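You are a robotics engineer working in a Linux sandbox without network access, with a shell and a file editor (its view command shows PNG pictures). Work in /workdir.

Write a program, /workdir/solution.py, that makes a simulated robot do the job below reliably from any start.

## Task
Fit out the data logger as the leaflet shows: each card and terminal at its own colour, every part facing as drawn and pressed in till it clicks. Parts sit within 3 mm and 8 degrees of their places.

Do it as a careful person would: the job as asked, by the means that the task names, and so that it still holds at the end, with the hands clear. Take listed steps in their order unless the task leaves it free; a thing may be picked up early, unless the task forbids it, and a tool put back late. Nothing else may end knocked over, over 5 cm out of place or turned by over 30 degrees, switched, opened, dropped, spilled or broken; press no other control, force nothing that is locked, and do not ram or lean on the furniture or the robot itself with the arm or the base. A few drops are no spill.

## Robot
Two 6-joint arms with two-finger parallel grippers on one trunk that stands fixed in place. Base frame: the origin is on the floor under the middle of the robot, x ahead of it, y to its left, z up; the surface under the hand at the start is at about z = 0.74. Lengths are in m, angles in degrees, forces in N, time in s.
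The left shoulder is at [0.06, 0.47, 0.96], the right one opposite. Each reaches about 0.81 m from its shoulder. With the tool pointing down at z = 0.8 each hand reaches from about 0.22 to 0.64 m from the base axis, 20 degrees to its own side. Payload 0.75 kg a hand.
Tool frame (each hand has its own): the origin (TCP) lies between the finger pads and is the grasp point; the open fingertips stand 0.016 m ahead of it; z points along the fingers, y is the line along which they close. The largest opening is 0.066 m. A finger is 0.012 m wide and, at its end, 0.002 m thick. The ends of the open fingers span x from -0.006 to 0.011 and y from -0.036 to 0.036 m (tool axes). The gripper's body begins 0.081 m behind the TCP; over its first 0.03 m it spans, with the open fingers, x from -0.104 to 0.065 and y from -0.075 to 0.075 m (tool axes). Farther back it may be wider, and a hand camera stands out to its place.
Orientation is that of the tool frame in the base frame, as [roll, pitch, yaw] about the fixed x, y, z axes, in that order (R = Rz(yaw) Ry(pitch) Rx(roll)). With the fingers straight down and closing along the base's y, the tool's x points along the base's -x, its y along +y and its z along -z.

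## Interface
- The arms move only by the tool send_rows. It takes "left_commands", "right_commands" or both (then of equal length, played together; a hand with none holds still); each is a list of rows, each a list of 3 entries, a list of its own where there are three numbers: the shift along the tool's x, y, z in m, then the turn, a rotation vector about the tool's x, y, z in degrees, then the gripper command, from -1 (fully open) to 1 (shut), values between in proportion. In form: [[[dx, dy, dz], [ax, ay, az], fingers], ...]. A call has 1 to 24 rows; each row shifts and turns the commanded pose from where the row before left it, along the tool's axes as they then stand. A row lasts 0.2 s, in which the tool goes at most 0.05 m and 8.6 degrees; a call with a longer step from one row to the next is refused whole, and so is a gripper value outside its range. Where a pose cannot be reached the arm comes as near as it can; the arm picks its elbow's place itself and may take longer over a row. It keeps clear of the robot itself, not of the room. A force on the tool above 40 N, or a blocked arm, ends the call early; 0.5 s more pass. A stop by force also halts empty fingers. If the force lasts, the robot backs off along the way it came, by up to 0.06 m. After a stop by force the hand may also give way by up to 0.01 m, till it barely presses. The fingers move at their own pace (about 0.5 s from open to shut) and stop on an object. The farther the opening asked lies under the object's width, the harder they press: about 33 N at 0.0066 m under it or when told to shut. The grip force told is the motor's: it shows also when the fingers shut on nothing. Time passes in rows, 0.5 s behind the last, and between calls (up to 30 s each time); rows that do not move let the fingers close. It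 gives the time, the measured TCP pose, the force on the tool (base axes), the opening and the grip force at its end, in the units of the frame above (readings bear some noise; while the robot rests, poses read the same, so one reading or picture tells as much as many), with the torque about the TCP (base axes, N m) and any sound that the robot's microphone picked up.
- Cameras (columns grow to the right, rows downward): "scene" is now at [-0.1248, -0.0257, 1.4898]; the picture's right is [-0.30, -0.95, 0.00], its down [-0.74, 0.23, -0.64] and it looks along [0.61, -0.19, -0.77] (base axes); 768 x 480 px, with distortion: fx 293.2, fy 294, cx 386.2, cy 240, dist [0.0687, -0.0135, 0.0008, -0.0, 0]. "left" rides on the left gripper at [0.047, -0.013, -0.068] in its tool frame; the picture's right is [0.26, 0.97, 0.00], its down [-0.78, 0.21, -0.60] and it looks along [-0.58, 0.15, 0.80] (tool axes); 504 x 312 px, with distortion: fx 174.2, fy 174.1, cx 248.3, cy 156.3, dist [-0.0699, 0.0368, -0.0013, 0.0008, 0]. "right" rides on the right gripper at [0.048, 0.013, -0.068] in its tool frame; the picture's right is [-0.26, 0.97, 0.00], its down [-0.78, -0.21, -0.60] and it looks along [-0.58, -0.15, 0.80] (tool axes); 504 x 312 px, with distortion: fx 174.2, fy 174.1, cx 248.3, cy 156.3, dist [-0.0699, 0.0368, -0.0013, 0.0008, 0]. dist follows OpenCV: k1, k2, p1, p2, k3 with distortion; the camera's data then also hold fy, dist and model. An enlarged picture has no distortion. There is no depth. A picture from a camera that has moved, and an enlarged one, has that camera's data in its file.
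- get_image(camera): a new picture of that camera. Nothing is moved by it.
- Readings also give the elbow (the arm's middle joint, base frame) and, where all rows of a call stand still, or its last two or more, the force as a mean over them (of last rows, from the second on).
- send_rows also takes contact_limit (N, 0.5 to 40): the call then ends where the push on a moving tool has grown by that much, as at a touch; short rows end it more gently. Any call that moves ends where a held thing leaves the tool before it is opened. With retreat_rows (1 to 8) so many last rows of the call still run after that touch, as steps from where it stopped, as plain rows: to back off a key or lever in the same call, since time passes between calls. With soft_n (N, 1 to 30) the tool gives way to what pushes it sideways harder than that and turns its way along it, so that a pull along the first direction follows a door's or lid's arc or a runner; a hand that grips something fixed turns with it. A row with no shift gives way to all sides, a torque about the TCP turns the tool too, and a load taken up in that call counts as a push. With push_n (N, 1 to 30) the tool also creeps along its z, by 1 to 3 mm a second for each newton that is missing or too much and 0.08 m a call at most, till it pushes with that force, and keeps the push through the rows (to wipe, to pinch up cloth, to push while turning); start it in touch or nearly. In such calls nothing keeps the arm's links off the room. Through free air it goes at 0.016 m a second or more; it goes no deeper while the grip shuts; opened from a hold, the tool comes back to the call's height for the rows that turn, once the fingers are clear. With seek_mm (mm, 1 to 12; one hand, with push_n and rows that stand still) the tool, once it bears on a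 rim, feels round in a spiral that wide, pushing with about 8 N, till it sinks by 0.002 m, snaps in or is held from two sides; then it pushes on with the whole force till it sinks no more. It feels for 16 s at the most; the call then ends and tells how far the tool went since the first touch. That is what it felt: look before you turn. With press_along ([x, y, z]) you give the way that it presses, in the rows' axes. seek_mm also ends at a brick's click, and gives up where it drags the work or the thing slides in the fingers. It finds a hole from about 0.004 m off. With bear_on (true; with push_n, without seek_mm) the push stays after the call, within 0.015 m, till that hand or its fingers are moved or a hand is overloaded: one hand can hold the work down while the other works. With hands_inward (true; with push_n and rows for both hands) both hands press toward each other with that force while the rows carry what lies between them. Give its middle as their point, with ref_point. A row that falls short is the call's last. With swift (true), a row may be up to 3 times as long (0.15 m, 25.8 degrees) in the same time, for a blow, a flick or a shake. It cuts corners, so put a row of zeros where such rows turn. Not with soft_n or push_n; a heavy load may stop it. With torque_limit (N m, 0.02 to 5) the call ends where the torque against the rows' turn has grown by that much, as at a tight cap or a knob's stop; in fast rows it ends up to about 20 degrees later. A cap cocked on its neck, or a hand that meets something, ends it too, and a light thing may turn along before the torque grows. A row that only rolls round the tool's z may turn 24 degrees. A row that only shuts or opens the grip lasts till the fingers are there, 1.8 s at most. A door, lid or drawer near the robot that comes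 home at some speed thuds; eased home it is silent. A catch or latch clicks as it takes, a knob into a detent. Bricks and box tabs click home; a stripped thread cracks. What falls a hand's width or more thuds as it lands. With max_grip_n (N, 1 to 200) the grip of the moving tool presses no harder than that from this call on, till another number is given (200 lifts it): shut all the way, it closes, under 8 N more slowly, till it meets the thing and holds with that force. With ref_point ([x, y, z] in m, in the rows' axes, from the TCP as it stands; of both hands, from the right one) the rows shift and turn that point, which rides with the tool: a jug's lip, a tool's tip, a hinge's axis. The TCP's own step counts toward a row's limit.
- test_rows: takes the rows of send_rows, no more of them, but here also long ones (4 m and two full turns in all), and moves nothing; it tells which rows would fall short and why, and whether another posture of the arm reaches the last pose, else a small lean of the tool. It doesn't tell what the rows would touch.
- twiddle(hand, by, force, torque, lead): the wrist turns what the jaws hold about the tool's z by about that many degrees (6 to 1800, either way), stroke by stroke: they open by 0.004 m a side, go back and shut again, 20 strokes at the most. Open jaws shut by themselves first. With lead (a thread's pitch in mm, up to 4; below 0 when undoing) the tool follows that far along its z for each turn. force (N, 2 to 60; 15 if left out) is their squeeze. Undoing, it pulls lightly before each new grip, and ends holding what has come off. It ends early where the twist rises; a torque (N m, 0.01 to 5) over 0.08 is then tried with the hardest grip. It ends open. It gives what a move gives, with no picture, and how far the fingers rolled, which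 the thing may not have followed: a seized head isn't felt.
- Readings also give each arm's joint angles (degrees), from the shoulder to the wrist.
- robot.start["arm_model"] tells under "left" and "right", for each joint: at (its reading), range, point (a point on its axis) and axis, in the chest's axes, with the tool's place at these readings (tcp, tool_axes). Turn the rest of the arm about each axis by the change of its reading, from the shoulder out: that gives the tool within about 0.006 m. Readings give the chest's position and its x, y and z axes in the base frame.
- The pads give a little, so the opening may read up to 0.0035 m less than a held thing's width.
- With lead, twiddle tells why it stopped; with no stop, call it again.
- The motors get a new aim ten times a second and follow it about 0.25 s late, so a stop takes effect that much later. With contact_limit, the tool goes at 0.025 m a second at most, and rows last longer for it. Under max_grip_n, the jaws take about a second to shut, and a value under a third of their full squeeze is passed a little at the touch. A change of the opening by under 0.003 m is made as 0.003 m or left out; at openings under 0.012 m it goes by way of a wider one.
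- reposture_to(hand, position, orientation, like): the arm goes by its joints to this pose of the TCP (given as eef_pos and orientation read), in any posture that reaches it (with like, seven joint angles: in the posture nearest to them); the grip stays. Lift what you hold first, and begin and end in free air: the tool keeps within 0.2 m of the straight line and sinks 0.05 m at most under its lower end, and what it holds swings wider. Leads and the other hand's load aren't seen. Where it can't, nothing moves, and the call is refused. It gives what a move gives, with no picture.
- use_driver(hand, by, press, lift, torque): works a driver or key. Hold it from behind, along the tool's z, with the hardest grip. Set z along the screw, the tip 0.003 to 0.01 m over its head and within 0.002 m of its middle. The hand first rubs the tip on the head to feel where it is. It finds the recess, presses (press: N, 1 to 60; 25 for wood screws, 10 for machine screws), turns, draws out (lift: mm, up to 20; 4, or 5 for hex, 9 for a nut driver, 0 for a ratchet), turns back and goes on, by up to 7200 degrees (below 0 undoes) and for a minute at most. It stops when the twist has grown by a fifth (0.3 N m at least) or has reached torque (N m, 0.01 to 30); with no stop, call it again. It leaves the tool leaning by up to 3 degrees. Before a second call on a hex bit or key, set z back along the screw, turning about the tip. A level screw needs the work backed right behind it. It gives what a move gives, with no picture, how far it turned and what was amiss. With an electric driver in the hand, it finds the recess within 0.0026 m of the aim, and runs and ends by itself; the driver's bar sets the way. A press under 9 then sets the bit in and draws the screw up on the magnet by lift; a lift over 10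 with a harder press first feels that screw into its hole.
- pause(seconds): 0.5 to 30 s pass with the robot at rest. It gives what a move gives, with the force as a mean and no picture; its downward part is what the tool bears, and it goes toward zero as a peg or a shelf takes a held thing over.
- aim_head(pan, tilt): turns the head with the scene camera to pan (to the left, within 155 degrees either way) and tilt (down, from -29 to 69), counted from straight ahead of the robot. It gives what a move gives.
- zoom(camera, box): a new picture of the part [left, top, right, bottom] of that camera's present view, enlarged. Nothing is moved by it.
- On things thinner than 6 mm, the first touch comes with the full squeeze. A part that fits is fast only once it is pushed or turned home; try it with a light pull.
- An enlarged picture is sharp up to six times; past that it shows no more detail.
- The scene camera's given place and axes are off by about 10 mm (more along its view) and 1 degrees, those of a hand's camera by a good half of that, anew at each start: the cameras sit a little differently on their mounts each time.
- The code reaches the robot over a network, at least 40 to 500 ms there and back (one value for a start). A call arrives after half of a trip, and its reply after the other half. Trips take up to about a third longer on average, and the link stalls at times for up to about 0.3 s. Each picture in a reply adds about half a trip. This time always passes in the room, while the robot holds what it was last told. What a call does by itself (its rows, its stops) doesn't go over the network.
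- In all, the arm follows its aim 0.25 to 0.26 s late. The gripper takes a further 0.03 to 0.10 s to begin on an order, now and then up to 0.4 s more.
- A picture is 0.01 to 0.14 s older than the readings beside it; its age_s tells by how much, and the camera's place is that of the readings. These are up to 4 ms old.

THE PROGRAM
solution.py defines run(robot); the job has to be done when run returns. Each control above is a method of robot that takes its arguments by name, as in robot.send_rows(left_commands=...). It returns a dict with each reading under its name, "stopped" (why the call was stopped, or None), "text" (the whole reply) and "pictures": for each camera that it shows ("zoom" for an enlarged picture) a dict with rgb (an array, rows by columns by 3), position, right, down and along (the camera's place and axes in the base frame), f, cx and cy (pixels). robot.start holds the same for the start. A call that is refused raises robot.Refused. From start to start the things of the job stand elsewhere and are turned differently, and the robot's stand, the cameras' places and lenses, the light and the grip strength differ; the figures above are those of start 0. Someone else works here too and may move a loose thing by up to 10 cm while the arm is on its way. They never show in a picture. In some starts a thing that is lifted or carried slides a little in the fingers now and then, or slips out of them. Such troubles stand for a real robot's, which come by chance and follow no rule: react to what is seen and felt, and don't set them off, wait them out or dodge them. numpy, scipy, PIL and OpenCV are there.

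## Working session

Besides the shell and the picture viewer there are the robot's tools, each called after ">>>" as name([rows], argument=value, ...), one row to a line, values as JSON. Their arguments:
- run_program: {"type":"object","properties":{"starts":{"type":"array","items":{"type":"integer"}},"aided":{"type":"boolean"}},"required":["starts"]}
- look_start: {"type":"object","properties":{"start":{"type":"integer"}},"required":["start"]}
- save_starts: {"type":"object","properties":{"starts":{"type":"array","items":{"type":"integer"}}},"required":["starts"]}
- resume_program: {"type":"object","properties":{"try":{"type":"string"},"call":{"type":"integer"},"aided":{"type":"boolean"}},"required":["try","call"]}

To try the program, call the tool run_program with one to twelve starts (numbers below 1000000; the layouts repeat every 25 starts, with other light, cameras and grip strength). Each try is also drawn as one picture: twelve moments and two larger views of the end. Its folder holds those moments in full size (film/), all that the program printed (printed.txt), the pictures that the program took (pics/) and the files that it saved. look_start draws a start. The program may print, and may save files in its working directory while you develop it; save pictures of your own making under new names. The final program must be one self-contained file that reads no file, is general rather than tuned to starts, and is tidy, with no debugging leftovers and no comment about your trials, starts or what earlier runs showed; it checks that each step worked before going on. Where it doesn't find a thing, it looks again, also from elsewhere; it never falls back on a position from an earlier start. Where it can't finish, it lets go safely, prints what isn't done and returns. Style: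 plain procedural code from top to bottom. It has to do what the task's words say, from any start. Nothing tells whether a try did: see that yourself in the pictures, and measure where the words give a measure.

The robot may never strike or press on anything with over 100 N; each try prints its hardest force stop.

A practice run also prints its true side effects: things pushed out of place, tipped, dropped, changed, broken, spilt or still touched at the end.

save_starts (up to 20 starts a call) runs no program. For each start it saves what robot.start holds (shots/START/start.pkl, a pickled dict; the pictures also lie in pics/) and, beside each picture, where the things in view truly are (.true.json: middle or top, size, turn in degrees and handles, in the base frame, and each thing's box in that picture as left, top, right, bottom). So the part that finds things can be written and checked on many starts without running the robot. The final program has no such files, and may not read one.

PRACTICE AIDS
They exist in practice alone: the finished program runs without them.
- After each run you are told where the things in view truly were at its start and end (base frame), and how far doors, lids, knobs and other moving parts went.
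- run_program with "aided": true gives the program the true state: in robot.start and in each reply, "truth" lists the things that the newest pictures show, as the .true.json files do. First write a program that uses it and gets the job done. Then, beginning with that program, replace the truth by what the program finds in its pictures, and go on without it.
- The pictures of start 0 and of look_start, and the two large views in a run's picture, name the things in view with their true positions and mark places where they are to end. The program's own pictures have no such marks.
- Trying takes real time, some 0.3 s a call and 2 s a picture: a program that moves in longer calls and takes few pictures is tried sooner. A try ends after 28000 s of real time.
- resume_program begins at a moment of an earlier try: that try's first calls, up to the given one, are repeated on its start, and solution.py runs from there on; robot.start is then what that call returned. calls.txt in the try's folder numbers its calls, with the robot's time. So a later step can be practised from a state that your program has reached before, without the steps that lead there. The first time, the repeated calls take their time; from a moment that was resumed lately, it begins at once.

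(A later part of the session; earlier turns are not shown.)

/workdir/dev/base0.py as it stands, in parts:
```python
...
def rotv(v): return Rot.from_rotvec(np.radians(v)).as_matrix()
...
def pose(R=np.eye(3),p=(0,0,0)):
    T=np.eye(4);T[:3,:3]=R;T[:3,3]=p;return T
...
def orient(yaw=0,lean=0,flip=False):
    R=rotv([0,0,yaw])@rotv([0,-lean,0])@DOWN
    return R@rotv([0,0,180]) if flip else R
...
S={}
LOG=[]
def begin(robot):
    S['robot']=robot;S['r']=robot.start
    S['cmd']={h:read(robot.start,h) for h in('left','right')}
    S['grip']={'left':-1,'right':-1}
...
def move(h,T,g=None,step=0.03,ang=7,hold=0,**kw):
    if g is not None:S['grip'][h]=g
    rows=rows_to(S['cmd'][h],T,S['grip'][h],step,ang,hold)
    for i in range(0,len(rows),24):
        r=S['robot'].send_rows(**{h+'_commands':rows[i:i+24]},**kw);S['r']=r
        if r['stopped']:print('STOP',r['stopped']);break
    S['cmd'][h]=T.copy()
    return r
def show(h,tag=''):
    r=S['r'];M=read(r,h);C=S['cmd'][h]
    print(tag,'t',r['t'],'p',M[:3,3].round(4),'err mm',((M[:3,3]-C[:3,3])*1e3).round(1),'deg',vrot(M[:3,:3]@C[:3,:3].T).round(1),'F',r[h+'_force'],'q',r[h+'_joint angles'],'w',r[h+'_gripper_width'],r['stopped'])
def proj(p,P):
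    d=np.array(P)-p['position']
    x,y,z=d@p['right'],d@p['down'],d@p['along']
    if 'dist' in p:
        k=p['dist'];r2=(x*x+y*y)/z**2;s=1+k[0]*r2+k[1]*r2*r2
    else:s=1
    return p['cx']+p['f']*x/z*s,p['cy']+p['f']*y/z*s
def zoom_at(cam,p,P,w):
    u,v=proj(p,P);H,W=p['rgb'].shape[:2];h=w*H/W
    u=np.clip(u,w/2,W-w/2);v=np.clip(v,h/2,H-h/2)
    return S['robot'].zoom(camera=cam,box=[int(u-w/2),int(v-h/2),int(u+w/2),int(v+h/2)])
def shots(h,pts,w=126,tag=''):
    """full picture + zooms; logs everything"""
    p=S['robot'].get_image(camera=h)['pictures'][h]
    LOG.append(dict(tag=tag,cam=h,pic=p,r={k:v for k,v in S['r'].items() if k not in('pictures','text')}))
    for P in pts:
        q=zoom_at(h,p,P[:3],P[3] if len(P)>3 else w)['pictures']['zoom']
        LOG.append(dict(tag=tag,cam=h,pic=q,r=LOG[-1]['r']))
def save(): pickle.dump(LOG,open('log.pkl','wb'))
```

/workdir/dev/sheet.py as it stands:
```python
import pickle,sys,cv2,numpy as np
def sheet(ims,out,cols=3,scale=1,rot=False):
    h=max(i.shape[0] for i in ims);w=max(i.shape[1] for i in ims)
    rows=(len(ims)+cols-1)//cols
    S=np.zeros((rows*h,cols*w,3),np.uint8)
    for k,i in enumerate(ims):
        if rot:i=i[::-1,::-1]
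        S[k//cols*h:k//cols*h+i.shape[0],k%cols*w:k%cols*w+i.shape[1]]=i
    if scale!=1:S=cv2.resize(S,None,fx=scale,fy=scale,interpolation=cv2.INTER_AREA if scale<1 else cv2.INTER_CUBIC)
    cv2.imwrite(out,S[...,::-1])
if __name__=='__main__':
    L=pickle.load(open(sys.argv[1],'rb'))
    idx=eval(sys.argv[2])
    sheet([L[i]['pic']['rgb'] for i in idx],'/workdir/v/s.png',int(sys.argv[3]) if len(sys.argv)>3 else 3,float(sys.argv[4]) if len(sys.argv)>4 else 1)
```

View /workdir/v/s.png

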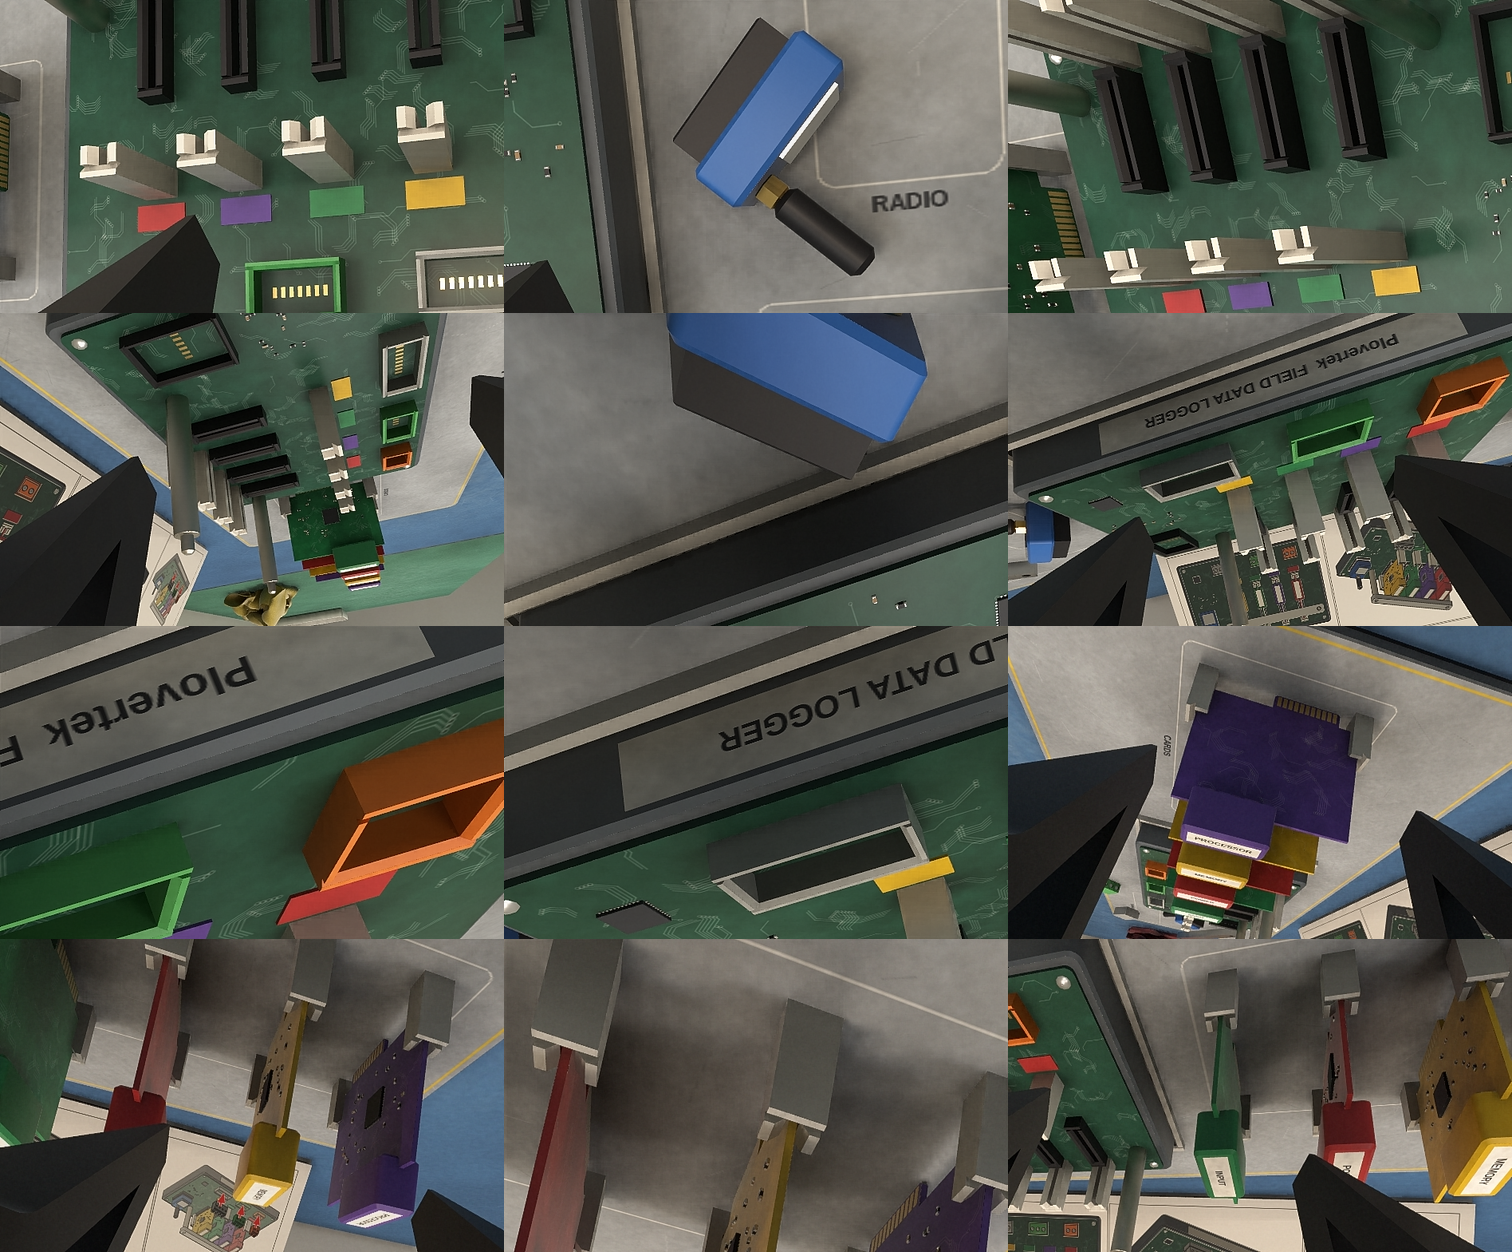

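```bash
cd /workdir/dev && cat > e3.py <<'EOF'
def run(robot):
    begin(robot)
    h='right'
    def go(T,h='right',g=None):
        move(h,T,g,hold=3);show(h)
    t4=[0.443,-0.279,0.754];t3=[0.428,-0.148,0.754];t2=[0.266,-0.13,0.746]
    def around(P,yaw,lean,back,up,w=110,tag=''):
        d=rotv([0,0,yaw])@np.array([back,0,0])
        go(pose(orient(yaw,lean),np.array(P)-d+[0,0,up]))
        shots(h,[[*P,w]],tag=tag)
    around(t4,50+90,10,0.02,0.05,tag='t4')
    around(t4,50,20,0.02,0.05,tag='t4')
    around(t4,-40,20,0.02,0.05,tag='t4')
    go(pose(orient(0,0),[0.42,-0.2,0.87]))
    around(t3,52,30,0.02,0.05,tag='t3')
    around(t2,3,20,0.02,0.05,tag='t2')
    go(pose(orient(0,0),[0.42,-0.2,0.87]))
    around([0.524,-0.189,0.76],0,25,0.02,0.06,150,tag='radio')
    go(pose(orient(20,20),[0.52,-0.27,0.83]))
    shots(h,[[0.596,-0.255,0.758,100],[0.563,-0.31,0.753,260]],tag='bar')
    go(pose(orient(20,50),[0.64,-0.1,0.92]))
    shots(h,[[0.76,-0.06,0.81,150],[0.76,0.03,0.81,150],[0.76,0.12,0.81,100]],tag='leaf')
    go(pose(orient(0,0),[0.35,-0.2,0.90]))
    for g in(-1,-0.5,0,0.5,1):
        go(S['cmd'][h],g=g)
        shots(h,[],tag='finger')
        sc=robot.start['pictures']['scene']
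        LOG.append(dict(tag='fs',cam='scene',pic=zoom_at('scene',sc,[0.35,-0.2,0.93],110)['pictures']['zoom'],r=LOG[-1]['r']))
    save()
EOF
cat base0.py e3.py > ../solution.py
```

```text
(no output)
```

>>> run_program(starts=[0])

```text
start 0: the program ran to its end; ended at 55 s after 45 calls; force stops 0; side effects: none; picture: runs/006_start0/film.png
truly, at the start (base frame, m): power card middle [0.543, 0.137, 0.785], turned -90.0 degrees; processor card middle [0.543, 0.217, 0.785], turned -90.0 degrees; input card middle [0.543, 0.097, 0.785], turned -90.0 degrees; memory card middle [0.543, 0.177, 0.785], turned -90.0 degrees; card retainer middle [0.563, -0.31, 0.753], turned -121.0 degrees; radio module middle [0.524, -0.189, 0.76], turned 52.0 degrees; two way terminal middle [0.266, -0.13, 0.746], turned -87.0 degrees; three way terminal middle [0.428, -0.148, 0.754], turned 142.0 degrees; four way terminal middle [0.443, -0.279, 0.754], turned 50.0 degrees; red work t-shirt middle [0.527, -0.512, 0.784], its own corners (two of the hem, then the upper outer ends) [[0.433, -0.52, 0.743], [0.537, -0.494, 0.742], [0.446, -0.637, 0.752], [0.459, -0.453, 0.741]], the middle of its top edge [0.636, -0.544, 0.744], 12% lying open; logger chassis middle [0.543, -0.045, 0.793], turned -90.0 degrees; logger assembly jig middle [0.535, -0.045, 0.755], turned -90.0 degrees; yellow bench cloth middle [0.738, 0.645, 0.764], its own corners [[0.802, 0.673, 0.742], [0.807, 0.585, 0.761], [0.679, 0.571, 0.754], [0.803, 0.756, 0.741]], 17% lying open
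truly, at the end (base frame, m): power card middle [0.543, 0.137, 0.785], turned -90.0 degrees; processor card middle [0.543, 0.217, 0.785], turned -90.0 degrees; input card middle [0.543, 0.097, 0.785], turned -90.0 degrees; memory card middle [0.543, 0.177, 0.785], turned -90.0 degrees; card retainer middle [0.563, -0.31, 0.753], turned -121.0 degrees; radio module middle [0.524, -0.189, 0.76], turned 52.0 degrees; two way terminal middle [0.266, -0.13, 0.746], turned -87.0 degrees; three way terminal middle [0.428, -0.148, 0.754], turned 142.0 degrees; four way terminal middle [0.443, -0.279, 0.754], turned 50.0 degrees; logger chassis middle [0.543, -0.045, 0.793], turned -90.0 degrees; logger assembly jig middle [0.535, -0.045, 0.755], turned -90.0 degrees; red work t-shirt middle [0.527, -0.512, 0.784], its own corners (two of the hem, then the upper outer ends) [[0.433, -0.52, 0.743], [0.537, -0.494, 0.742], [0.446, -0.637, 0.752], [0.459, -0.453, 0.741]], the middle of its top edge [0.636, -0.544, 0.744], 12% lying open; yellow bench cloth middle [0.738, 0.645, 0.764], its own corners [[0.802, 0.673, 0.742], [0.807, 0.585, 0.761], [0.679, 0.571, 0.754], [0.803, 0.756, 0.741]], 17% lying open
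r mm [-3.7  0.5  2. ] deg [-0.1 -0.   0. ] F [-5.1, -1.4, 0.4] q [20.4, 32.0, 0.0, 94.9, 10.0, 58.5, -125.3] w 0.0659 None
 t 10.2 p [ 0.431  -0.2939  0.7986] err mm [ 0.9  0.4 -5.4] deg [-0.2  0.8  0.3] F [5.1, 0.9, -2.9] q [20.7, 20.9, 0.0, 119.7, 24.0, 24.6, -50.2] w 0.0659 None
 t 14.8 p [ 0.428  -0.2682  0.8059] err mm [ 0.3 -2.1  1.9] deg [-0.1 -0.2  0.2] F [-3.5, -3.9, 1.4] q [38.0, 26.1, 0.0, 108.3, -28.5, 44.9, 98.0] w 0.0659 None
 t 18.3 p [ 0.4199 -0.2     0.8706] err mm [-0.1  0.   0.6] deg [-0.3 -0.3 -0.1] F [-4.2, -2.6, 0.2] q [37.0, 25.3, 0.0, 91.5, -0.4, 63.2, 37.2] w 0.0659 None
 t 21.4 p [ 0.4186 -0.1612  0.8095] err mm [2.9 2.6 5.5] deg [ 0.3 -0.4 -0. ] F [1.1, 0.5, 2.0] q [37.7, 24.4, 0.0, 114.8, 32.9, 13.1, -44.7] w 0.0659 None
 t 25.1 p [ 0.2477 -0.1366  0.7955] err mm [ 1.7 -5.6 -0.5] deg [-0.5 -0.7  0.3] F [-2.1, -4.2, 1.4] q [70.5, 21.4, 0.0, 120.2, -34.4, 35.6, 94.9] w 0.0659 None
 t 28.6 p [ 0.4206 -0.2025  0.8726] err mm [ 0.6 -2.5  2.6] deg [-0.4 -0.5 -0.2] F [-4.9, -3.4, 0.7] q [36.8, 24.9, 0.0, 91.7, -0.6, 63.3, 37.2] w 0.0659 None
 t 30.7 p [ 0.5055 -0.1883  0.8253] err mm [1.5 0.7 5.3] deg [-0.  -0.4 -0.2] F [-0.8, 0.4, 2.4] q [38.1, 32.9, 0.0, 92.6, -26.1, 37.1, 56.7] w 0.0659 None
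 t 33.4 p [ 0.5179 -0.2701  0.8233] err mm [-2.1 -0.1 -6.7] deg [-0.3  0.8 -0.3] F [5.4, 2.9, -2.1] q [24.2, 28.7, 0.0, 98.8, -2.6, 33.4, 6.3] w 0.0659 None
 t 37.5 p [ 0.6388 -0.1012  0.919 ] err mm [-1.2 -1.2 -1. ] deg [-0.2  0.3 -0.2] F [-7.0, -5.5, 0.8] q [36.1, 44.0, 0.0, 62.7, -27.5, 27.5, 35.4] w 0.0659 None
 t 42.5 p [ 0.3525 -0.1991  0.898 ] err mm [ 2.5  0.9 -2. ] deg [-0.5 -0.3  0.2] F [4.9, 4.2, -1.5] q [43.1, 14.5, 0.0, 102.9, -0.7, 62.8, 43.1] w 0.0659 None
 t 44.1 p [ 0.3522 -0.1993  0.8981] err mm [ 2.2  0.7 -1.9] deg [-0.6 -0.3  0.2] F [4.8, 3.9, -1.3] q [43.1, 14.4, 0.0, 103.0, -0.7, 62.8, 43.1] w 0.0659 None
 t 46.5 p [ 0.3514 -0.2001  0.8981] err mm [ 1.4 -0.1 -1.9] deg [-0.7 -0.1  0.2] F [2.6, 1.6, -1.3] q [43.1, 14.4, 0.0, 103.0, -0.6, 63.1, 43.1] w 0.05 None
 t 49.0 p [ 0.3509 -0.1998  0.8983] err mm [ 0.9  0.2 -1.7] deg [-0.6 -0.   0.1] F [2.9, 2.5, -0.9] q [43.1, 14.3, 0.0, 103.1, -0.5, 63.1, 43.1] w 0.0329 None
 t 51.5 p [ 0.3503 -0.1996  0.8984] err mm [ 0.3  0.4 -1.6] deg [-0.5  0.1  0.1] F [2.4, 2.6, -1.5] q [43.1, 14.3, 0.0, 103.1, -0.3, 63.1, 43.1] w 0.0159 None
 t 54.0 p [ 0.35   -0.2001  0.8986] err mm [ 0.  -0.1 -1.4] deg [-0.6  0.1  0.1] F [3.5, 3.1, 0.5] q [43.1, 14.2, 0.0, 103.1, -0.3, 63.2, 43.1] w 0.0 None
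```

```bash
cd /workdir/runs/006_start0; python3 -c "
import pickle
L=pickle.load(open('log.pkl','rb'))
print([(i,l['tag'],l['pic']['f'],l['r']['right_gripper_width']) for i,l in enumerate(L)])
"; python3 /workdir/dev/sheet.py log.pkl "[1,3,5,7,9,11,13,14,16,17,18,15]"
```

```text
[(0, 't4', 174.2, 0.0659), (1, 't4', 786.0, 0.0659), (2, 't4', 174.2, 0.0659), (3, 't4', 785.4, 0.0659), (4, 't4', 174.2, 0.0659), (5, 't4', 783.7, 0.0659), (6, 't3', 174.2, 0.0659), (7, 't3', 775.5, 0.0659), (8, 't2', 174.2, 0.0659), (9, 't2', 782.9, 0.0659), (10, 'radio', 174.2, 0.0659), (11, 'radio', 565.8, 0.0659), (12, 'bar', 174.2, 0.0659), (13, 'bar', 870.9, 0.0659), (14, 'bar', 327.3, 0.0659), (15, 'leaf', 174.2, 0.0659), (16, 'leaf', 567.6, 0.0659), (17, 'leaf', 563.4, 0.0659), (18, 'leaf', 840.1, 0.0659), (19, 'finger', 174.2, 0.0659), (20, 'fs', 2046.6, 0.0659), (21, 'finger', 174.2, 0.05), (22, 'fs', 2046.6, 0.05), (23, 'finger', 174.2, 0.0329), (24, 'fs', 2046.6, 0.0329), (25, 'finger', 174.2, 0.0159), (26, 'fs', 2046.6, 0.0159), (27, 'finger', 174.2, 0.0), (28, 'fs', 2046.6, 0.0)]
```

View /workdir/v/s.png

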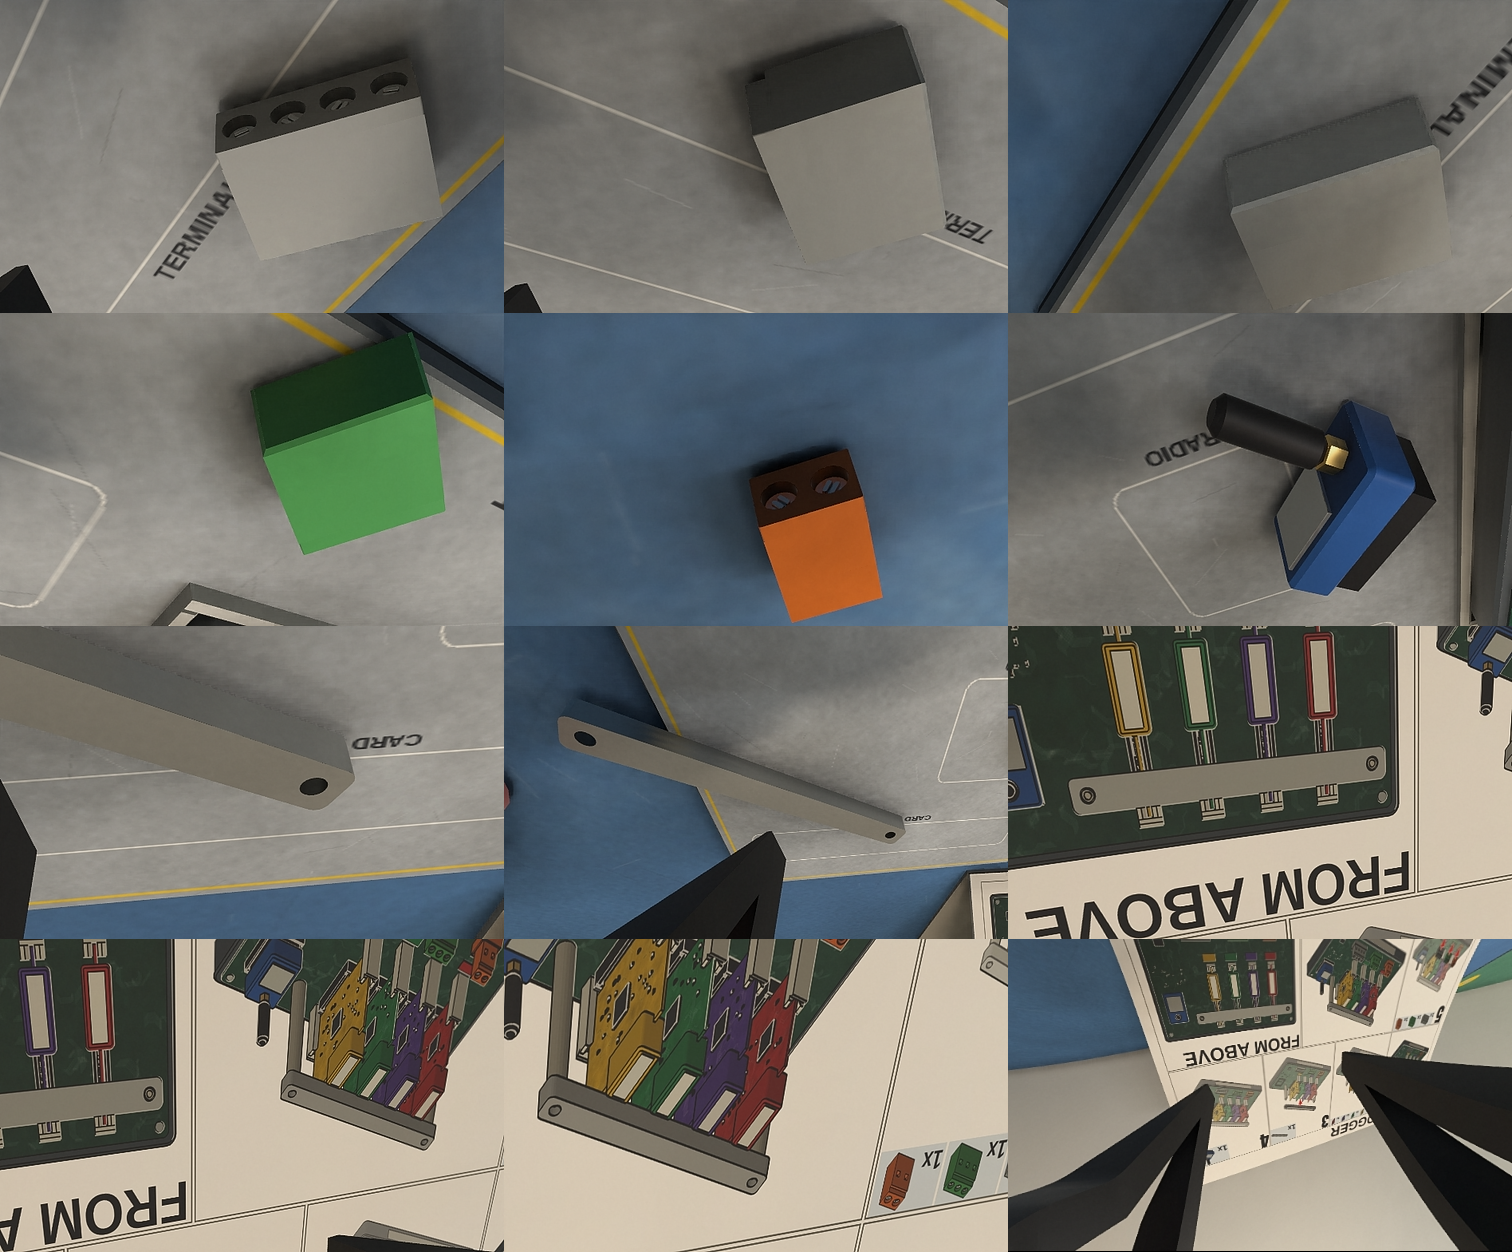

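```bash
cd /workdir/runs/006_start0; python3 - <<'EOF'
import pickle,sys,cv2
sys.path.insert(0,'/workdir/dev')
from sheet import sheet
L=pickle.load(open('log.pkl','rb'))
a=cv2.imread('../003_start0/pics/004_zoom.png')[...,::-1]
ims=[L[i]['pic']['rgb'] for i in (19,23,27)]+[L[i]['pic']['rgb'][60:372,130:634] for i in (20,24,28)]
sheet(ims,'/workdir/v/s.png')
cv2.imwrite('/workdir/v/t.png',cv2.resize(a[170:480,0:768,::-1],None,fx=1.8,fy=1.8,interpolation=cv2.INTER_CUBIC))
EOF
```

```text
(no output)
```

View /workdir/v/s.png

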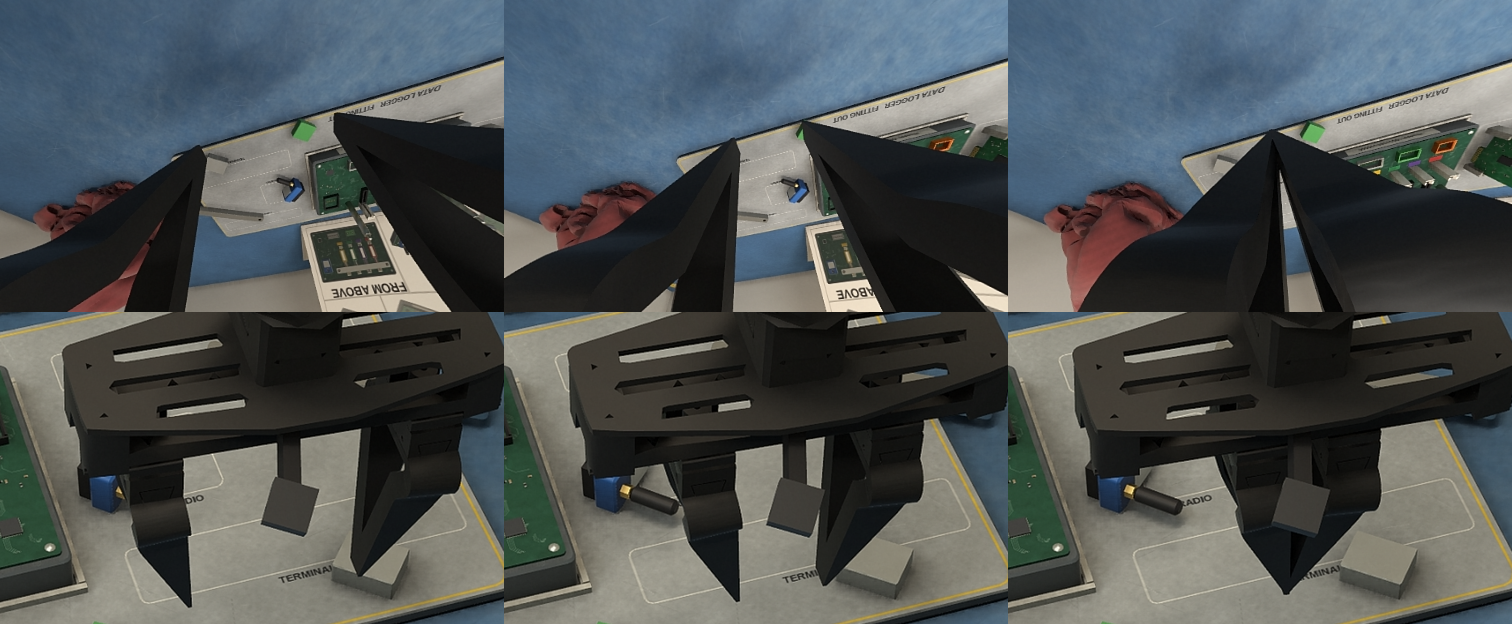

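View /workdir/v/t.png

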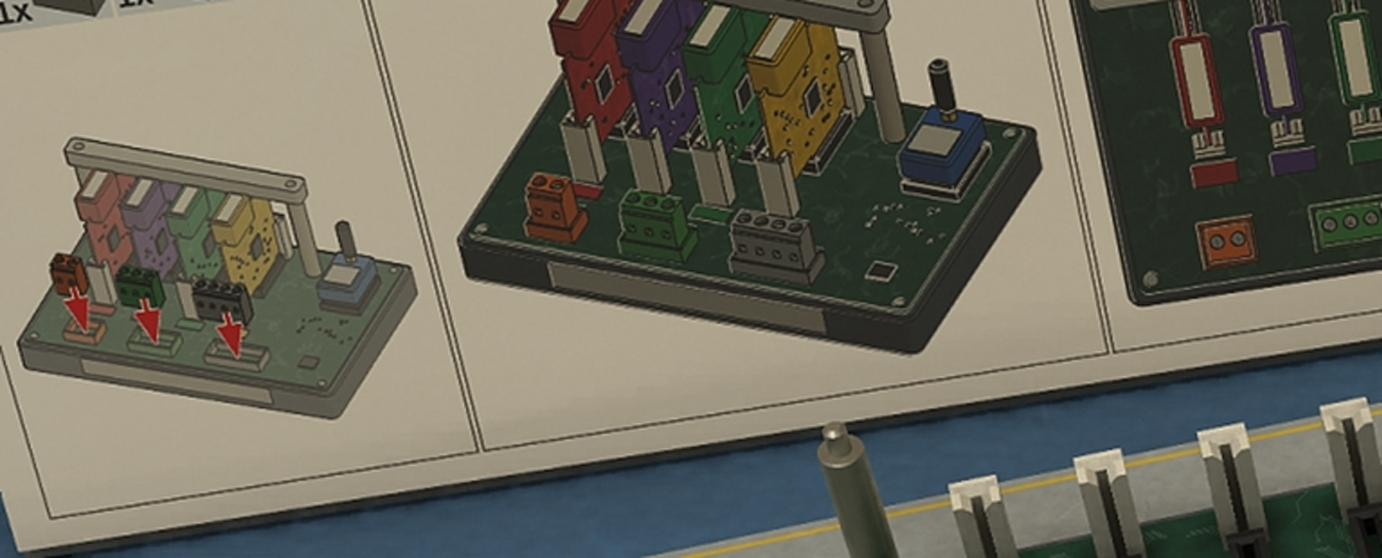

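```bash
cd /workdir/dev; cat > tri0.py <<'EOF'
import pickle,json,cv2,numpy as np
from scipy.optimize import least_squares
from base0 import *
L=pickle.load(open('../runs/005_start0/log.pkl','rb'))
def js(f):
    d=json.load(open(f+'.json'));d={k:np.array(v) if isinstance(v,list) else v for k,v in d.items()};d['rgb']=cv2.imread(f+'.png')[...,::-1];return d
V={'s6':js('../runs/003_start0/pics/006_zoom'),'s7':js('../runs/003_start0/pics/007_zoom'),'s8':js('../runs/003_start0/pics/008_zoom')}
for i in range(len(L)):V[i]=L[i]['pic']
grp=lambda k:'s' if isinstance(k,str) else L[k]['tag']
obs=[]
def o(k,off,**kw):
    for n,p in kw.items():obs.append((k,n,np.array(p,float)-off))
o('s6',(0,0),sfl=(241,385),sfr=(616,299),srr=(562,135),lr=(292,317),lp=(350,304),lg=(407,291),ly=(463,279),pl=(195,133),pr=(467,77),gf0=(277,261),gf3=(451,221),gr0=(259,161),gr3=(427,127),s2=(298,344),s3=(390,319),s4=(497,297),sr=(546,172),ci=(92,262),cp=(4,284),chip=(579,280))
o('s7',(0,0),sfl=(677,296),ci=(512,161),cp=(414,182),cm=(314,204),cc=(211,226),lr=(733,221),pl=(626,17))
o('s8',(0,0),sfr=(242,350),srr=(191,199),pr=(104,144),ly=(101,331))
o(1,(504,0),srl=(671,92),srr=(899,64),sfr=(913,232),lr=(703,188),lp=(736,187),lg=(771,186),ly=(808,184),pl=(622,81),pr=(838,52),gf3=(804,168),gr0=(686,79),gr3=(798,65),s3=(756,220),s4=(827,219),sr=(882,105),ci=(566,180),cp=(518,181),chip=(888,206))
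o(3,(0,313),srl=(144,400),lr=(201,573),lp=(261,571),lg=(324,569),ly=(390,567),pl=(55,383),pr=(443,332),gf3=(383,538),gr0=(172,378),gr3=(373,352))
o(9,(0,0),lr=(161,217),lp=(246,209),lg=(337,201),ly=(435,192),gf0=(99,160),gf3=(420,119))
o(5,(1008,313),srr=(1352,353),lr=(1198,458),ly=(1281,451),s3=(1238,481),s4=(1297,478),ci=(1085,443),cp=(1051,446),cm=(1018,449),pl=(1124,355),chip=(1345,465))
o(15,(0,313),srr=(79,344),ly=(341,388),s4=(405,366),s3=(404,424),s2=(398,460),sr=(181,357),gf3=(332,453),pr=(188,551),pl=(272,588))
o(18,(1008,313),sfr=(1046,499),chip=(1105,503),ly=(1234,484),s4=(1193,480),s3=(1333,444),s2=(1468,398),sr=(1174,546))
names=sorted({n for _,n,_ in obs});groups=sorted({grp(k) for k,_,_ in obs})
def camT(p):return pose(np.c_[p['right'],p['down'],p['along']],p['position'])
def res(x):
    P=x[:3*len(names)].reshape(-1,3);G=x[3*len(names):].reshape(-1,6);r=[]
    for k,n,uv in obs:
        p=dict(V[k]);g=G[groups.index(grp(k))];R=rotv(g[3:])
        p['position']=p['position']+g[:3]/1e3
        for a in('right','down','along'):p[a]=R@p[a]
        r+=list(np.array(proj(p,P[names.index(n)]/1e3+[0.543,-0.045,0.748]))-uv)
    N=dict(zip(names,P))
    for n,y in(('ci',142),('cp',182),('cm',222),('cc',262)):r+=[(N[n][1]-y)*5,(N[n][2]-74)*5,(N[n][0]-N['ci'][0])*5]
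    r+=list((N['sfl']+N['srr']+N['sfr']+N['srl'])[:2]*5)+[(N['sfl'][2]-N['srr'][2])*5,(N['sfl'][2]-N['sfr'][2])*5,(N['srl'][2]-N['sfr'][2])*5]
    return np.r_[r,(G/[10,10,10,4,4,4]).ravel()]
x=np.r_[np.tile([0,0,30.],len(names)),np.zeros(6*len(groups))]
s=least_squares(res,x,loss='soft_l1');x=s.x
for n,p in zip(names,x[:3*len(names)].reshape(-1,3)):print(n,p.round(1))
G=x[3*len(names):].reshape(-1,6)
for g,p in zip(groups,G):print(g,p.round(1))
print(np.abs(s.fun).round(1).max(),np.median(np.abs(s.fun)))
pickle.dump(dict(zip(groups,G)),open('g0.pkl','wb'))
EOF
python3 tri0.py
```

```text
cc [-13.1 262.   74. ]
chip [-41.6 -76.7  20.7]
ci [-13.1 142.1  74. ]
cm [-13.1 221.9  74. ]
cp [-13.1 182.   74. ]
gf0 [-14.8  62.2  51.5]
gf3 [-13.3 -22.4  51.4]
gr0 [57.2 61.5 48.8]
gr3 [ 57.  -22.4  48.9]
lg [-24.9   5.9  21.7]
lp [-25.   34.2  21.8]
lr [-25.2  62.5  21.9]
ly [-24.6 -22.4  21.8]
pl [45.9 86.3 86.3]
pr [ 45.5 -46.3  86.9]
s2 [-49.1  61.4  28.9]
s3 [-49.9  17.   30.4]
s4 [-49.4 -34.7  27.5]
sfl [-59.2  91.2  20.7]
sfr [-59.1 -91.   20.7]
sr [ 29.1 -76.8  26.3]
srl [58.9 91.2 20.7]
srr [ 59.4 -91.4  20.7]
front [  2.1  -9.2 -11.3   3.3   0.6  -2.1]
s [-2.2 -3.  -4.3  0.4 -0.3  0.7]
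side [ 8.6  1.2 -9.7  2.7  0.1 -3.4]
top [ 7.7  5.  -7.4  3.   2.4 -0.9]
top2 [ 4.5  3.1 -8.3  3.1  2.5 -0.7]
4.9 0.3067691912132052
```

```bash
cd /workdir/dev; cat > geo.py <<'EOF'
import numpy as np
import cv2
from scipy.spatial.transform import Rotation

inv = np.linalg.inv
norm = np.linalg.norm


def rot(x=0.0, y=0.0, z=0.0):
    return Rotation.from_rotvec([x, y, z], degrees=True).as_matrix()


def turn_of(R):
    return Rotation.from_matrix(R[:3, :3]).as_rotvec(degrees=True)


def pose(R=np.eye(3), p=(0, 0, 0)):
    T = np.eye(4)
    T[:3, :3] = R
    T[:3, 3] = p
    return T


def shift(x=0.0, y=0.0, z=0.0):
    return pose(p=(x, y, z))


def apply(T, P):
    return np.asarray(P, float) @ T[:3, :3].T + T[:3, 3]


def unit(v):
    return v / np.maximum(norm(v, axis=-1, keepdims=True), 1e-12)


def ring(x0, x1, y0, y1, z, r=0.0):
    """A rectangle at height z, anticlockwise, with corners of radius r."""
    if r == 0:
        return np.array([[x1, y1, z], [x0, y1, z], [x0, y0, z], [x1, y0, z]], float)
    corners = [(x1 - r, y1 - r), (x0 + r, y1 - r), (x0 + r, y0 + r), (x1 - r, y0 + r)]
    return np.array([[x + r * np.cos(a), y + r * np.sin(a), z] for k, (x, y) in enumerate(corners)
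                     for a in np.radians(90 * k + np.arange(0, 91, 30))])


def circle(x, y, z, r, n=16):
    a = np.arange(n) * 2 * np.pi / n
    return np.c_[x + r * np.cos(a), y + r * np.sin(a), np.full(n, z)]


def loft(*rings, creases=True):
    """A convex solid through rings of equally many corners, given from the bottom up."""
    V = np.array(rings, float)
    W = np.roll(V, -1, 1)
    side = unit(np.cross(W[1:] - V[:-1], V[1:] - W[:-1]))
    caps = unit(np.cross(V, W).sum(1)[[0, -1]]) * [[-1], [1]]
    n = V.shape[1]
    around = np.concatenate([np.tile(caps[0], (1, n, 1)), side, np.tile(caps[1], (1, n, 1))])
    edges = np.concatenate([np.stack([V, W, around[:-1], around[1:]], 2).reshape(-1, 4, 3),
                            np.stack([V[:-1], V[1:], np.roll(side, 1, 1), side], 2).reshape(-1, 4, 3)])
    sharp = ((edges[:, 2] * edges[:, 3]).sum(1) < 0.8) & creases
    normals = np.r_[side.reshape(-1, 3), caps]
    corners = V.reshape(-1, 3)
    return dict(edges=edges, sharp=sharp, corners=corners, planes=np.c_[normals, -(normals @ corners.T).max(1)])


def box(x0, x1, y0, y1, z0, z1, r=0.0):
    return loft(ring(x0, x1, y0, y1, z0, r), ring(x0, x1, y0, y1, z1, r))


def rod(x, y, r, z0, z1):
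    return loft(circle(x, y, z0, r), circle(x, y, z1, r))


def mark(outline):
    """An outline drawn on a face; it is seen from the side from which it runs anticlockwise."""
    V = np.array(outline, float)
    W = np.roll(V, -1, 0)
    n = np.tile(unit(np.cross(V, W).sum(0)), (len(V), 1))
    return dict(edges=np.stack([V, W, n, n], 1), sharp=np.ones(len(V), bool), corners=V, planes=None)


def moved(shapes, T):
    out = []
    for s in shapes:
        edges = s['edges'] @ T[:3, :3].T
        edges[:, :2] += T[:3, 3]
        planes = None if s['planes'] is None else s['planes'] @ inv(T)
        out.append(dict(s, edges=edges, corners=apply(T, s['corners']), planes=planes))
    return out


def project(view, P):
    Q = apply(inv(view['T']), P)
    return Q[..., :2] / np.maximum(Q[..., 2:], 1e-3) * view['f'] + view['c']


def hidden(P, eye, shapes):
    """Which of the points P lie behind or in one of the solids, seen from the eye."""
    out = np.zeros(len(P), bool)
    ray = P - eye
    length = norm(ray, axis=1)
    for s in shapes:
        if s['planes'] is None:
            continue
        middle = (s['corners'].min(0) + s['corners'].max(0)) / 2
        radius = norm(s['corners'] - middle, axis=1).max()
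        along = np.clip(ray @ (middle - eye) / length ** 2, 0, 1)
        near = np.flatnonzero(~out & (norm(eye + along[:, None] * ray - middle, axis=1) < radius))
        a = s['planes'][:, :3] @ eye + s['planes'][:, 3]
        b = ray[near] @ s['planes'][:, :3].T
        t = -a / np.where(np.abs(b) < 1e-9, 1e-9, b)
        out[near] = np.where(b <= -1e-9, t, 0).max(1).clip(0) < np.where(b > -1e-9, t, 1).min(1).clip(None, 1)
    return out


def edge_points(shapes, T, view, cover=(), gap=5.0):
    """Points, about gap pixels apart, on those edges of the shapes (at pose T) that the view shows."""
    edges = np.concatenate([s['edges'] for s in shapes])
    sharp = np.concatenate([s['sharp'] for s in shapes])
    eye = apply(inv(T), view['T'][:3, 3])
    facing = (unit(eye - edges[:, 0])[:, None] * edges[:, 2:]).sum(2)
    index = np.flatnonzero(np.where(sharp, facing.max(1) > 0.03, facing[:, 0] * facing[:, 1] < 0))
    a, b = edges[index, 0], edges[index, 1]
    steps = norm(b - a, axis=1) * view['f'] / norm((a + b) / 2 - eye, axis=1) / gap
    k = np.searchsorted(np.cumsum(steps), np.arange(0.5, steps.sum()))
    part = (np.cumsum(steps)[k] - np.arange(0.5, steps.sum())) / steps[k]
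    P = a[k] + (b - a)[k] * part[:, None]
    index = index[k]
    uv = project(view, apply(T, P))
    height, width = view['rgb'].shape[:2]
    keep = np.flatnonzero((uv > 4).all(1) & (uv < [width - 5, height - 5]).all(1))
    lifted = P[keep] + 0.15 * unit(edges[index[keep], 2] + edges[index[keep], 3])
    keep = keep[~hidden(lifted, eye, shapes) & ~hidden(apply(T, lifted), view['T'][:3, 3], cover)]
    P, index, part, uv = P[keep], index[keep], part[keep], uv[keep]
    tangent = unit(project(view, apply(T, P + 0.1 * unit(edges[index, 1] - edges[index, 0]))) - uv)
    return P, uv, tangent[:, ::-1] * [1, -1], index, part


def sample(image, uv):
    uv = uv.astype(np.float32)
    flat = uv.reshape(-1, uv.shape[-2], 2)
    out = cv2.remap(image, flat, None, cv2.INTER_LINEAR, borderMode=cv2.BORDER_REPLICATE)
    return out.reshape(uv.shape[:-1] + image.shape[2:])


def find_edges(view, uv, normal, reach):
    """For each point the offsets along its normal of the nearest steps in colour, and how clear they are."""
    offsets = np.arange(-reach - 2, reach + 2.1, 1.0)
    line = uv[:, None] + offsets[:, None] * normal[:, None]
    along = normal[:, None, ::-1] * [1, -1]
    profile = sum(sample(view['tone'], line + k * along) for k in (-2, -1, 0, 1, 2)) / 5
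    slope = norm(profile[:, 2:] - profile[:, :-2], axis=2)
    a, b, c = slope[:, :-2], slope[:, 1:-1], slope[:, 2:]
    peak = (b >= a) & (b > c)
    place = offsets[2:-2] + np.where(peak, 0.5 * (c - a) / np.maximum(2 * b - a - c, 1e-6), 0)
    clear = peak * b ** 3 / (b ** 3 + view['grain'] ** 3)
    return place, clear * (0.5 + 0.5 * b / (b + 4 * view['grain']))


def make_view(picture):
    rgb = np.ascontiguousarray(picture['rgb'])
    f, c = float(picture['f']), np.array([picture['cx'], picture['cy']], float)
    if 'dist' in picture:
        K = np.array([[f, 0, c[0]], [0, picture['fy'], c[1]], [0, 0, 1]])
        rgb = cv2.undistort(rgb, K, np.array(picture['dist'], float), None, K * [[1], [1], [1]])
    axes = np.c_[picture['right'], picture['down'], picture['along']]
    T = pose(Rotation.from_matrix(axes).as_matrix(), np.array(picture['position']) * 1000)
    tone = cv2.GaussianBlur(np.log(rgb.astype(np.float32) + 25), (0, 0), 0.8)
    grain = np.median(norm(tone[2:] - tone[:-2], axis=2))
    return dict(rgb=rgb, tone=tone, grain=2.0 * grain + 0.01, f=f, c=c, T=T)


def nudged(T, x, pivot):
    """T shifted by x[:3] and turned by x[3:] about the pivot."""
    return shift(*(pivot + x[:3])) @ pose(rot(*x[3:])) @ shift(*-pivot) @ T


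def gather(shapes, T, views, cover, reach, gap=5.0):
    sets = []
    for view in views:
        P, uv, normal, index, part = edge_points(shapes, T, view, cover, gap)
        if len(P):
            place, clear = find_edges(view, uv, normal, int(np.ceil(reach)))
            sets.append(dict(view=view, P=P, uv=uv, normal=normal, place=place, clear=clear, index=index, part=part))
    return sets


def pull(s, uv, blur):
    """How far each point is drawn along its normal toward an edge of the picture, and how firmly."""
    gaps = s['place'] - ((uv - s['uv']) * s['normal']).sum(1)[:, None]
    w = s['clear'] * np.exp(-0.5 * (gaps / blur) ** 2)
    total = w.sum(1)
    return (w * gaps).sum(1) / (total + 1e-9), total / (total + 0.15), w.max(1)


def fit(shapes, T, views, cover=(), reach=(8, 3), spread=(5, 5, 5, 5, 5, 5), pivot=None):
    """The pose near T at which the shapes' edges lie on those of the views, its score, and its information."""
    prior = np.diag(1 / np.array(spread, float) ** 2)
    pivot = T[:3, 3] if pivot is None else pivot
    x, score, H = np.zeros(6), 0.0, prior
    for r in reach:
        sets = gather(shapes, nudged(T, x, pivot), views, cover, r)
        if not sets:
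            break
        for blur in np.geomspace(r / 2, max(0.8, r / 6), 6):
            H, g, hits = prior.copy(), -prior @ x, []
            for s in sets:
                view = s['view']
                X = apply(nudged(T, x, pivot), s['P'])
                uv = project(view, X)
                gap, weight, hit = pull(s, uv, blur)
                depth = (X - view['T'][:3, 3]) @ view['T'][:3, 2]
                d = np.c_[s['normal'] * view['f'], -((uv - view['c']) * s['normal']).sum(1)] @ view['T'][:3, :3].T
                J = np.c_[d, np.radians(np.cross(X - pivot - x[:3], d))] / depth[:, None]
                weight = weight / (3 * blur ** 2)
                H += J.T @ (J * weight[:, None])
                g += J.T @ (gap * weight)
                hits.append(hit)
            x = x + np.linalg.solve(H, g)
            score = np.concatenate(hits).mean()
    return nudged(T, x, pivot), score, H
EOF
cat > dv.py <<'EOF'
import pickle,json,sys
from geo import *
from sheet import sheet
def js(f):
    d=json.load(open(f+'.json'));d={k:np.array(v) if isinstance(v,list) else v for k,v in d.items()};d['rgb']=cv2.imread(f+'.png')[...,::-1];return d
def draw(view,items,cover=(),scale=2,gap=3.,img=None):
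    im=cv2.resize(view['rgb'],None,fx=scale,fy=scale,interpolation=cv2.INTER_CUBIC) if img is None else img
    cols=[(255,0,255),(0,255,255),(255,255,0),(255,128,0),(0,255,0),(255,0,0)]
    for k,(sh,T) in enumerate(items):
        uv=edge_points(sh,T,view,cover,gap)[1]
        for u,v in (uv+0.5)*scale-0.5: im[int(round(v)),int(round(u))]=cols[k%6]
        if scale>=2:
          for u,v in (uv+0.5)*scale-0.5: cv2.circle(im,(int(u*16),int(v*16)),12,cols[k%6],-1,cv2.LINE_AA,4)
    return im
def bundle(build,par,groups,free,iters=((10,4),(6,2),(3,1),(3,.8)),sig=2.0,verbose=True):
    """build(par)->shapes; groups: list of dict(views,T,cover[,fixed]); refines par[free] and the T's"""
    for reach,blur in iters:
        sh=build(par);E=np.concatenate([s['edges'] for s in sh])
        dE=[]
        for n in free:
            q=dict(par);q[n]+=0.01;dE.append((np.concatenate([s['edges'] for s in build(q)])[:,:2]-E[:,:2])/0.01)
        dE=np.array(dE);nf=len(free)
        sets=[gather(sh,g['T'],g['views'],g.get('cover',()),reach,3.) for g in groups]
        x=np.zeros(nf+6*len(groups))
        for it in range(5):
            H=np.diag(np.r_[np.full(nf,1/sig**2),np.concatenate([1/np.array(g.get('spread',[5.]*6))**2 for g in groups])]);b=-H@x;sc=[]
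            for gi,(g,ss) in enumerate(zip(groups,sets)):
                xg=x[nf+6*gi:nf+6*gi+6];pv=g['T'][:3,3];T=nudged(g['T'],xg,pv);hs=[]
                for s in ss:
                    v=s['view'];dP=dE[:,s['index'],0]*(1-s['part'])[:,None]+dE[:,s['index'],1]*s['part'][:,None]
                    X=apply(T,s['P']+np.tensordot(x[:nf],dP,1));uv=project(v,X)
                    gap,w,hit=pull(s,uv,blur);hs.append(hit)
                    depth=(X-v['T'][:3,3])@v['T'][:3,2]
                    d=np.c_[s['normal']*v['f'],-((uv-v['c'])*s['normal']).sum(1)]@v['T'][:3,:3].T/depth[:,None]
                    J=np.c_[np.einsum('fnk,nk->nf',dP@T[:3,:3].T,d),d,np.radians(np.cross(X-pv-xg[:3],d))]
                    ix=np.r_[:nf,nf+6*gi:nf+6*gi+6];w=w/blur**2
                    H[np.ix_(ix,ix)]+=J.T@(J*w[:,None]);b[ix]+=J.T@(gap*w)
                sc.append(np.concatenate(hs).mean() if hs else 0)
            x+=np.linalg.solve(H,b)
        for n,d in zip(free,x):par[n]+=d
        for gi,g in enumerate(groups):g['T']=nudged(g['T'],x[nf+6*gi:nf+6*gi+6],g['T'][:3,3])
    sd=np.sqrt(np.diag(inv(H)))
    if verbose:print(' '.join(f'{n}={par[n]:.2f}'+('?' if s>.15 else '') for n,s in zip(free,sd)));print('scores',np.round(sc,2))
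    return par
EOF
cat > m1.py <<'EOF'
from dv import *
L=pickle.load(open('../runs/005_start0/log.pkl','rb'));G0=pickle.load(open('g0.pkl','rb'))
par=dict(zb=20.7,px=64.,py=96.,pr=4.,zc=19.,cr=6.,pitch=28.,y0=62.,lx0=-29.,lx1=-21.,lw=8.,gf0=-17.,gf1=-10.,gr0=53.,gr1=60.,gw=5.5,gz=51.,gzr=51.,cx0=20.,cx1=52.,cw=4.,cz=29.,
 ox=46.,oy0=86.,oy1=-46.,orad=4.5,oz=80.,pin=2.,pz=88.,sx=-49.5,sd=8.5,sz=28.5,s2=61.5,s3=17.,s4=-35.,w2=10.,w3=13.5,w4=17.5,rx=29.,ry=-77.,rd=18.,rw=12.5,rz=27.,scx=59.,scy=91.,scr=2.5,chx=-41.6,chy=-76.7,chs=5.,chz=22.,
 jx0=-128.,jx1=112.,jy=300.,jr=10.,fx=72.,fy=104.,fz=4.,ky=142.,kx=38.,kx1=31.,kw=5.,kz=22.)
def build(p):
    globals().update(p)
    sh=[box(-68,68,-100,100,0,zc,cr),box(-px,px,-py,py,zc,zb,pr)]
    for k in range(4):
        y=y0-pitch*k
        sh+=[mark(ring(lx0,lx1,y-lw,y+lw,zb)),box(gf0,gf1,y-gw,y+gw,zb,gz),box(gr0,gr1,y-gw,y+gw,zb,gzr),box(cx0,cx1,y-cw,y+cw,zb,cz)]
    for y in(oy0,oy1):sh+=[rod(ox,y,orad,zb,oz),rod(ox,y,pin,oz,pz)]
    for y,w in((s2,w2),(s3,w3),(s4,w4)):sh+=[box(sx-sd,sx+sd,y-w,y+w,zb,sz)]
    sh+=[box(rx-rd,rx+rd,ry-rw,ry+rw,zb,rz),box(chx-chs,chx+chs,chy-chs,chy+chs,zb,chz)]
    sh+=[mark(circle(a*scx,b*scy,zb,scr)) for a in(-1,1) for b in(-1,1)]
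    sh+=[box(jx0,jx1,-jy,jy,-8,0,jr)]
    return sh
groups=[]
def group(tag,pics):
    g=G0[tag];vs=[make_view(p) for p in pics]
    for v in vs:
        v['T']=pose(rot(*g[3:])@v['T'][:3,:3],v['T'][:3,3]+g[:3]-[543,-45,748])
    groups.append(dict(views=vs,T=np.eye(4),tag=tag))
for tag in('top','top2','side','front'):group(tag,[l['pic'] for l in L if l['tag']==tag and l['pic']['f']>200])
group('s',[js('../runs/003_start0/pics/00%d_zoom'%i) for i in(6,7,8)])
if __name__=='__main__':
    ims=[draw(groups[g]['views'][k],[(build(par),groups[g]['T'])],scale=1.5,gap=2) for g,k in((0,1),(0,2),(0,3),(2,0),(3,0),(1,3))]
    sheet(ims,'../v/s.png',2)
EOF
python3 m1.py
```

```text
(no output)
```

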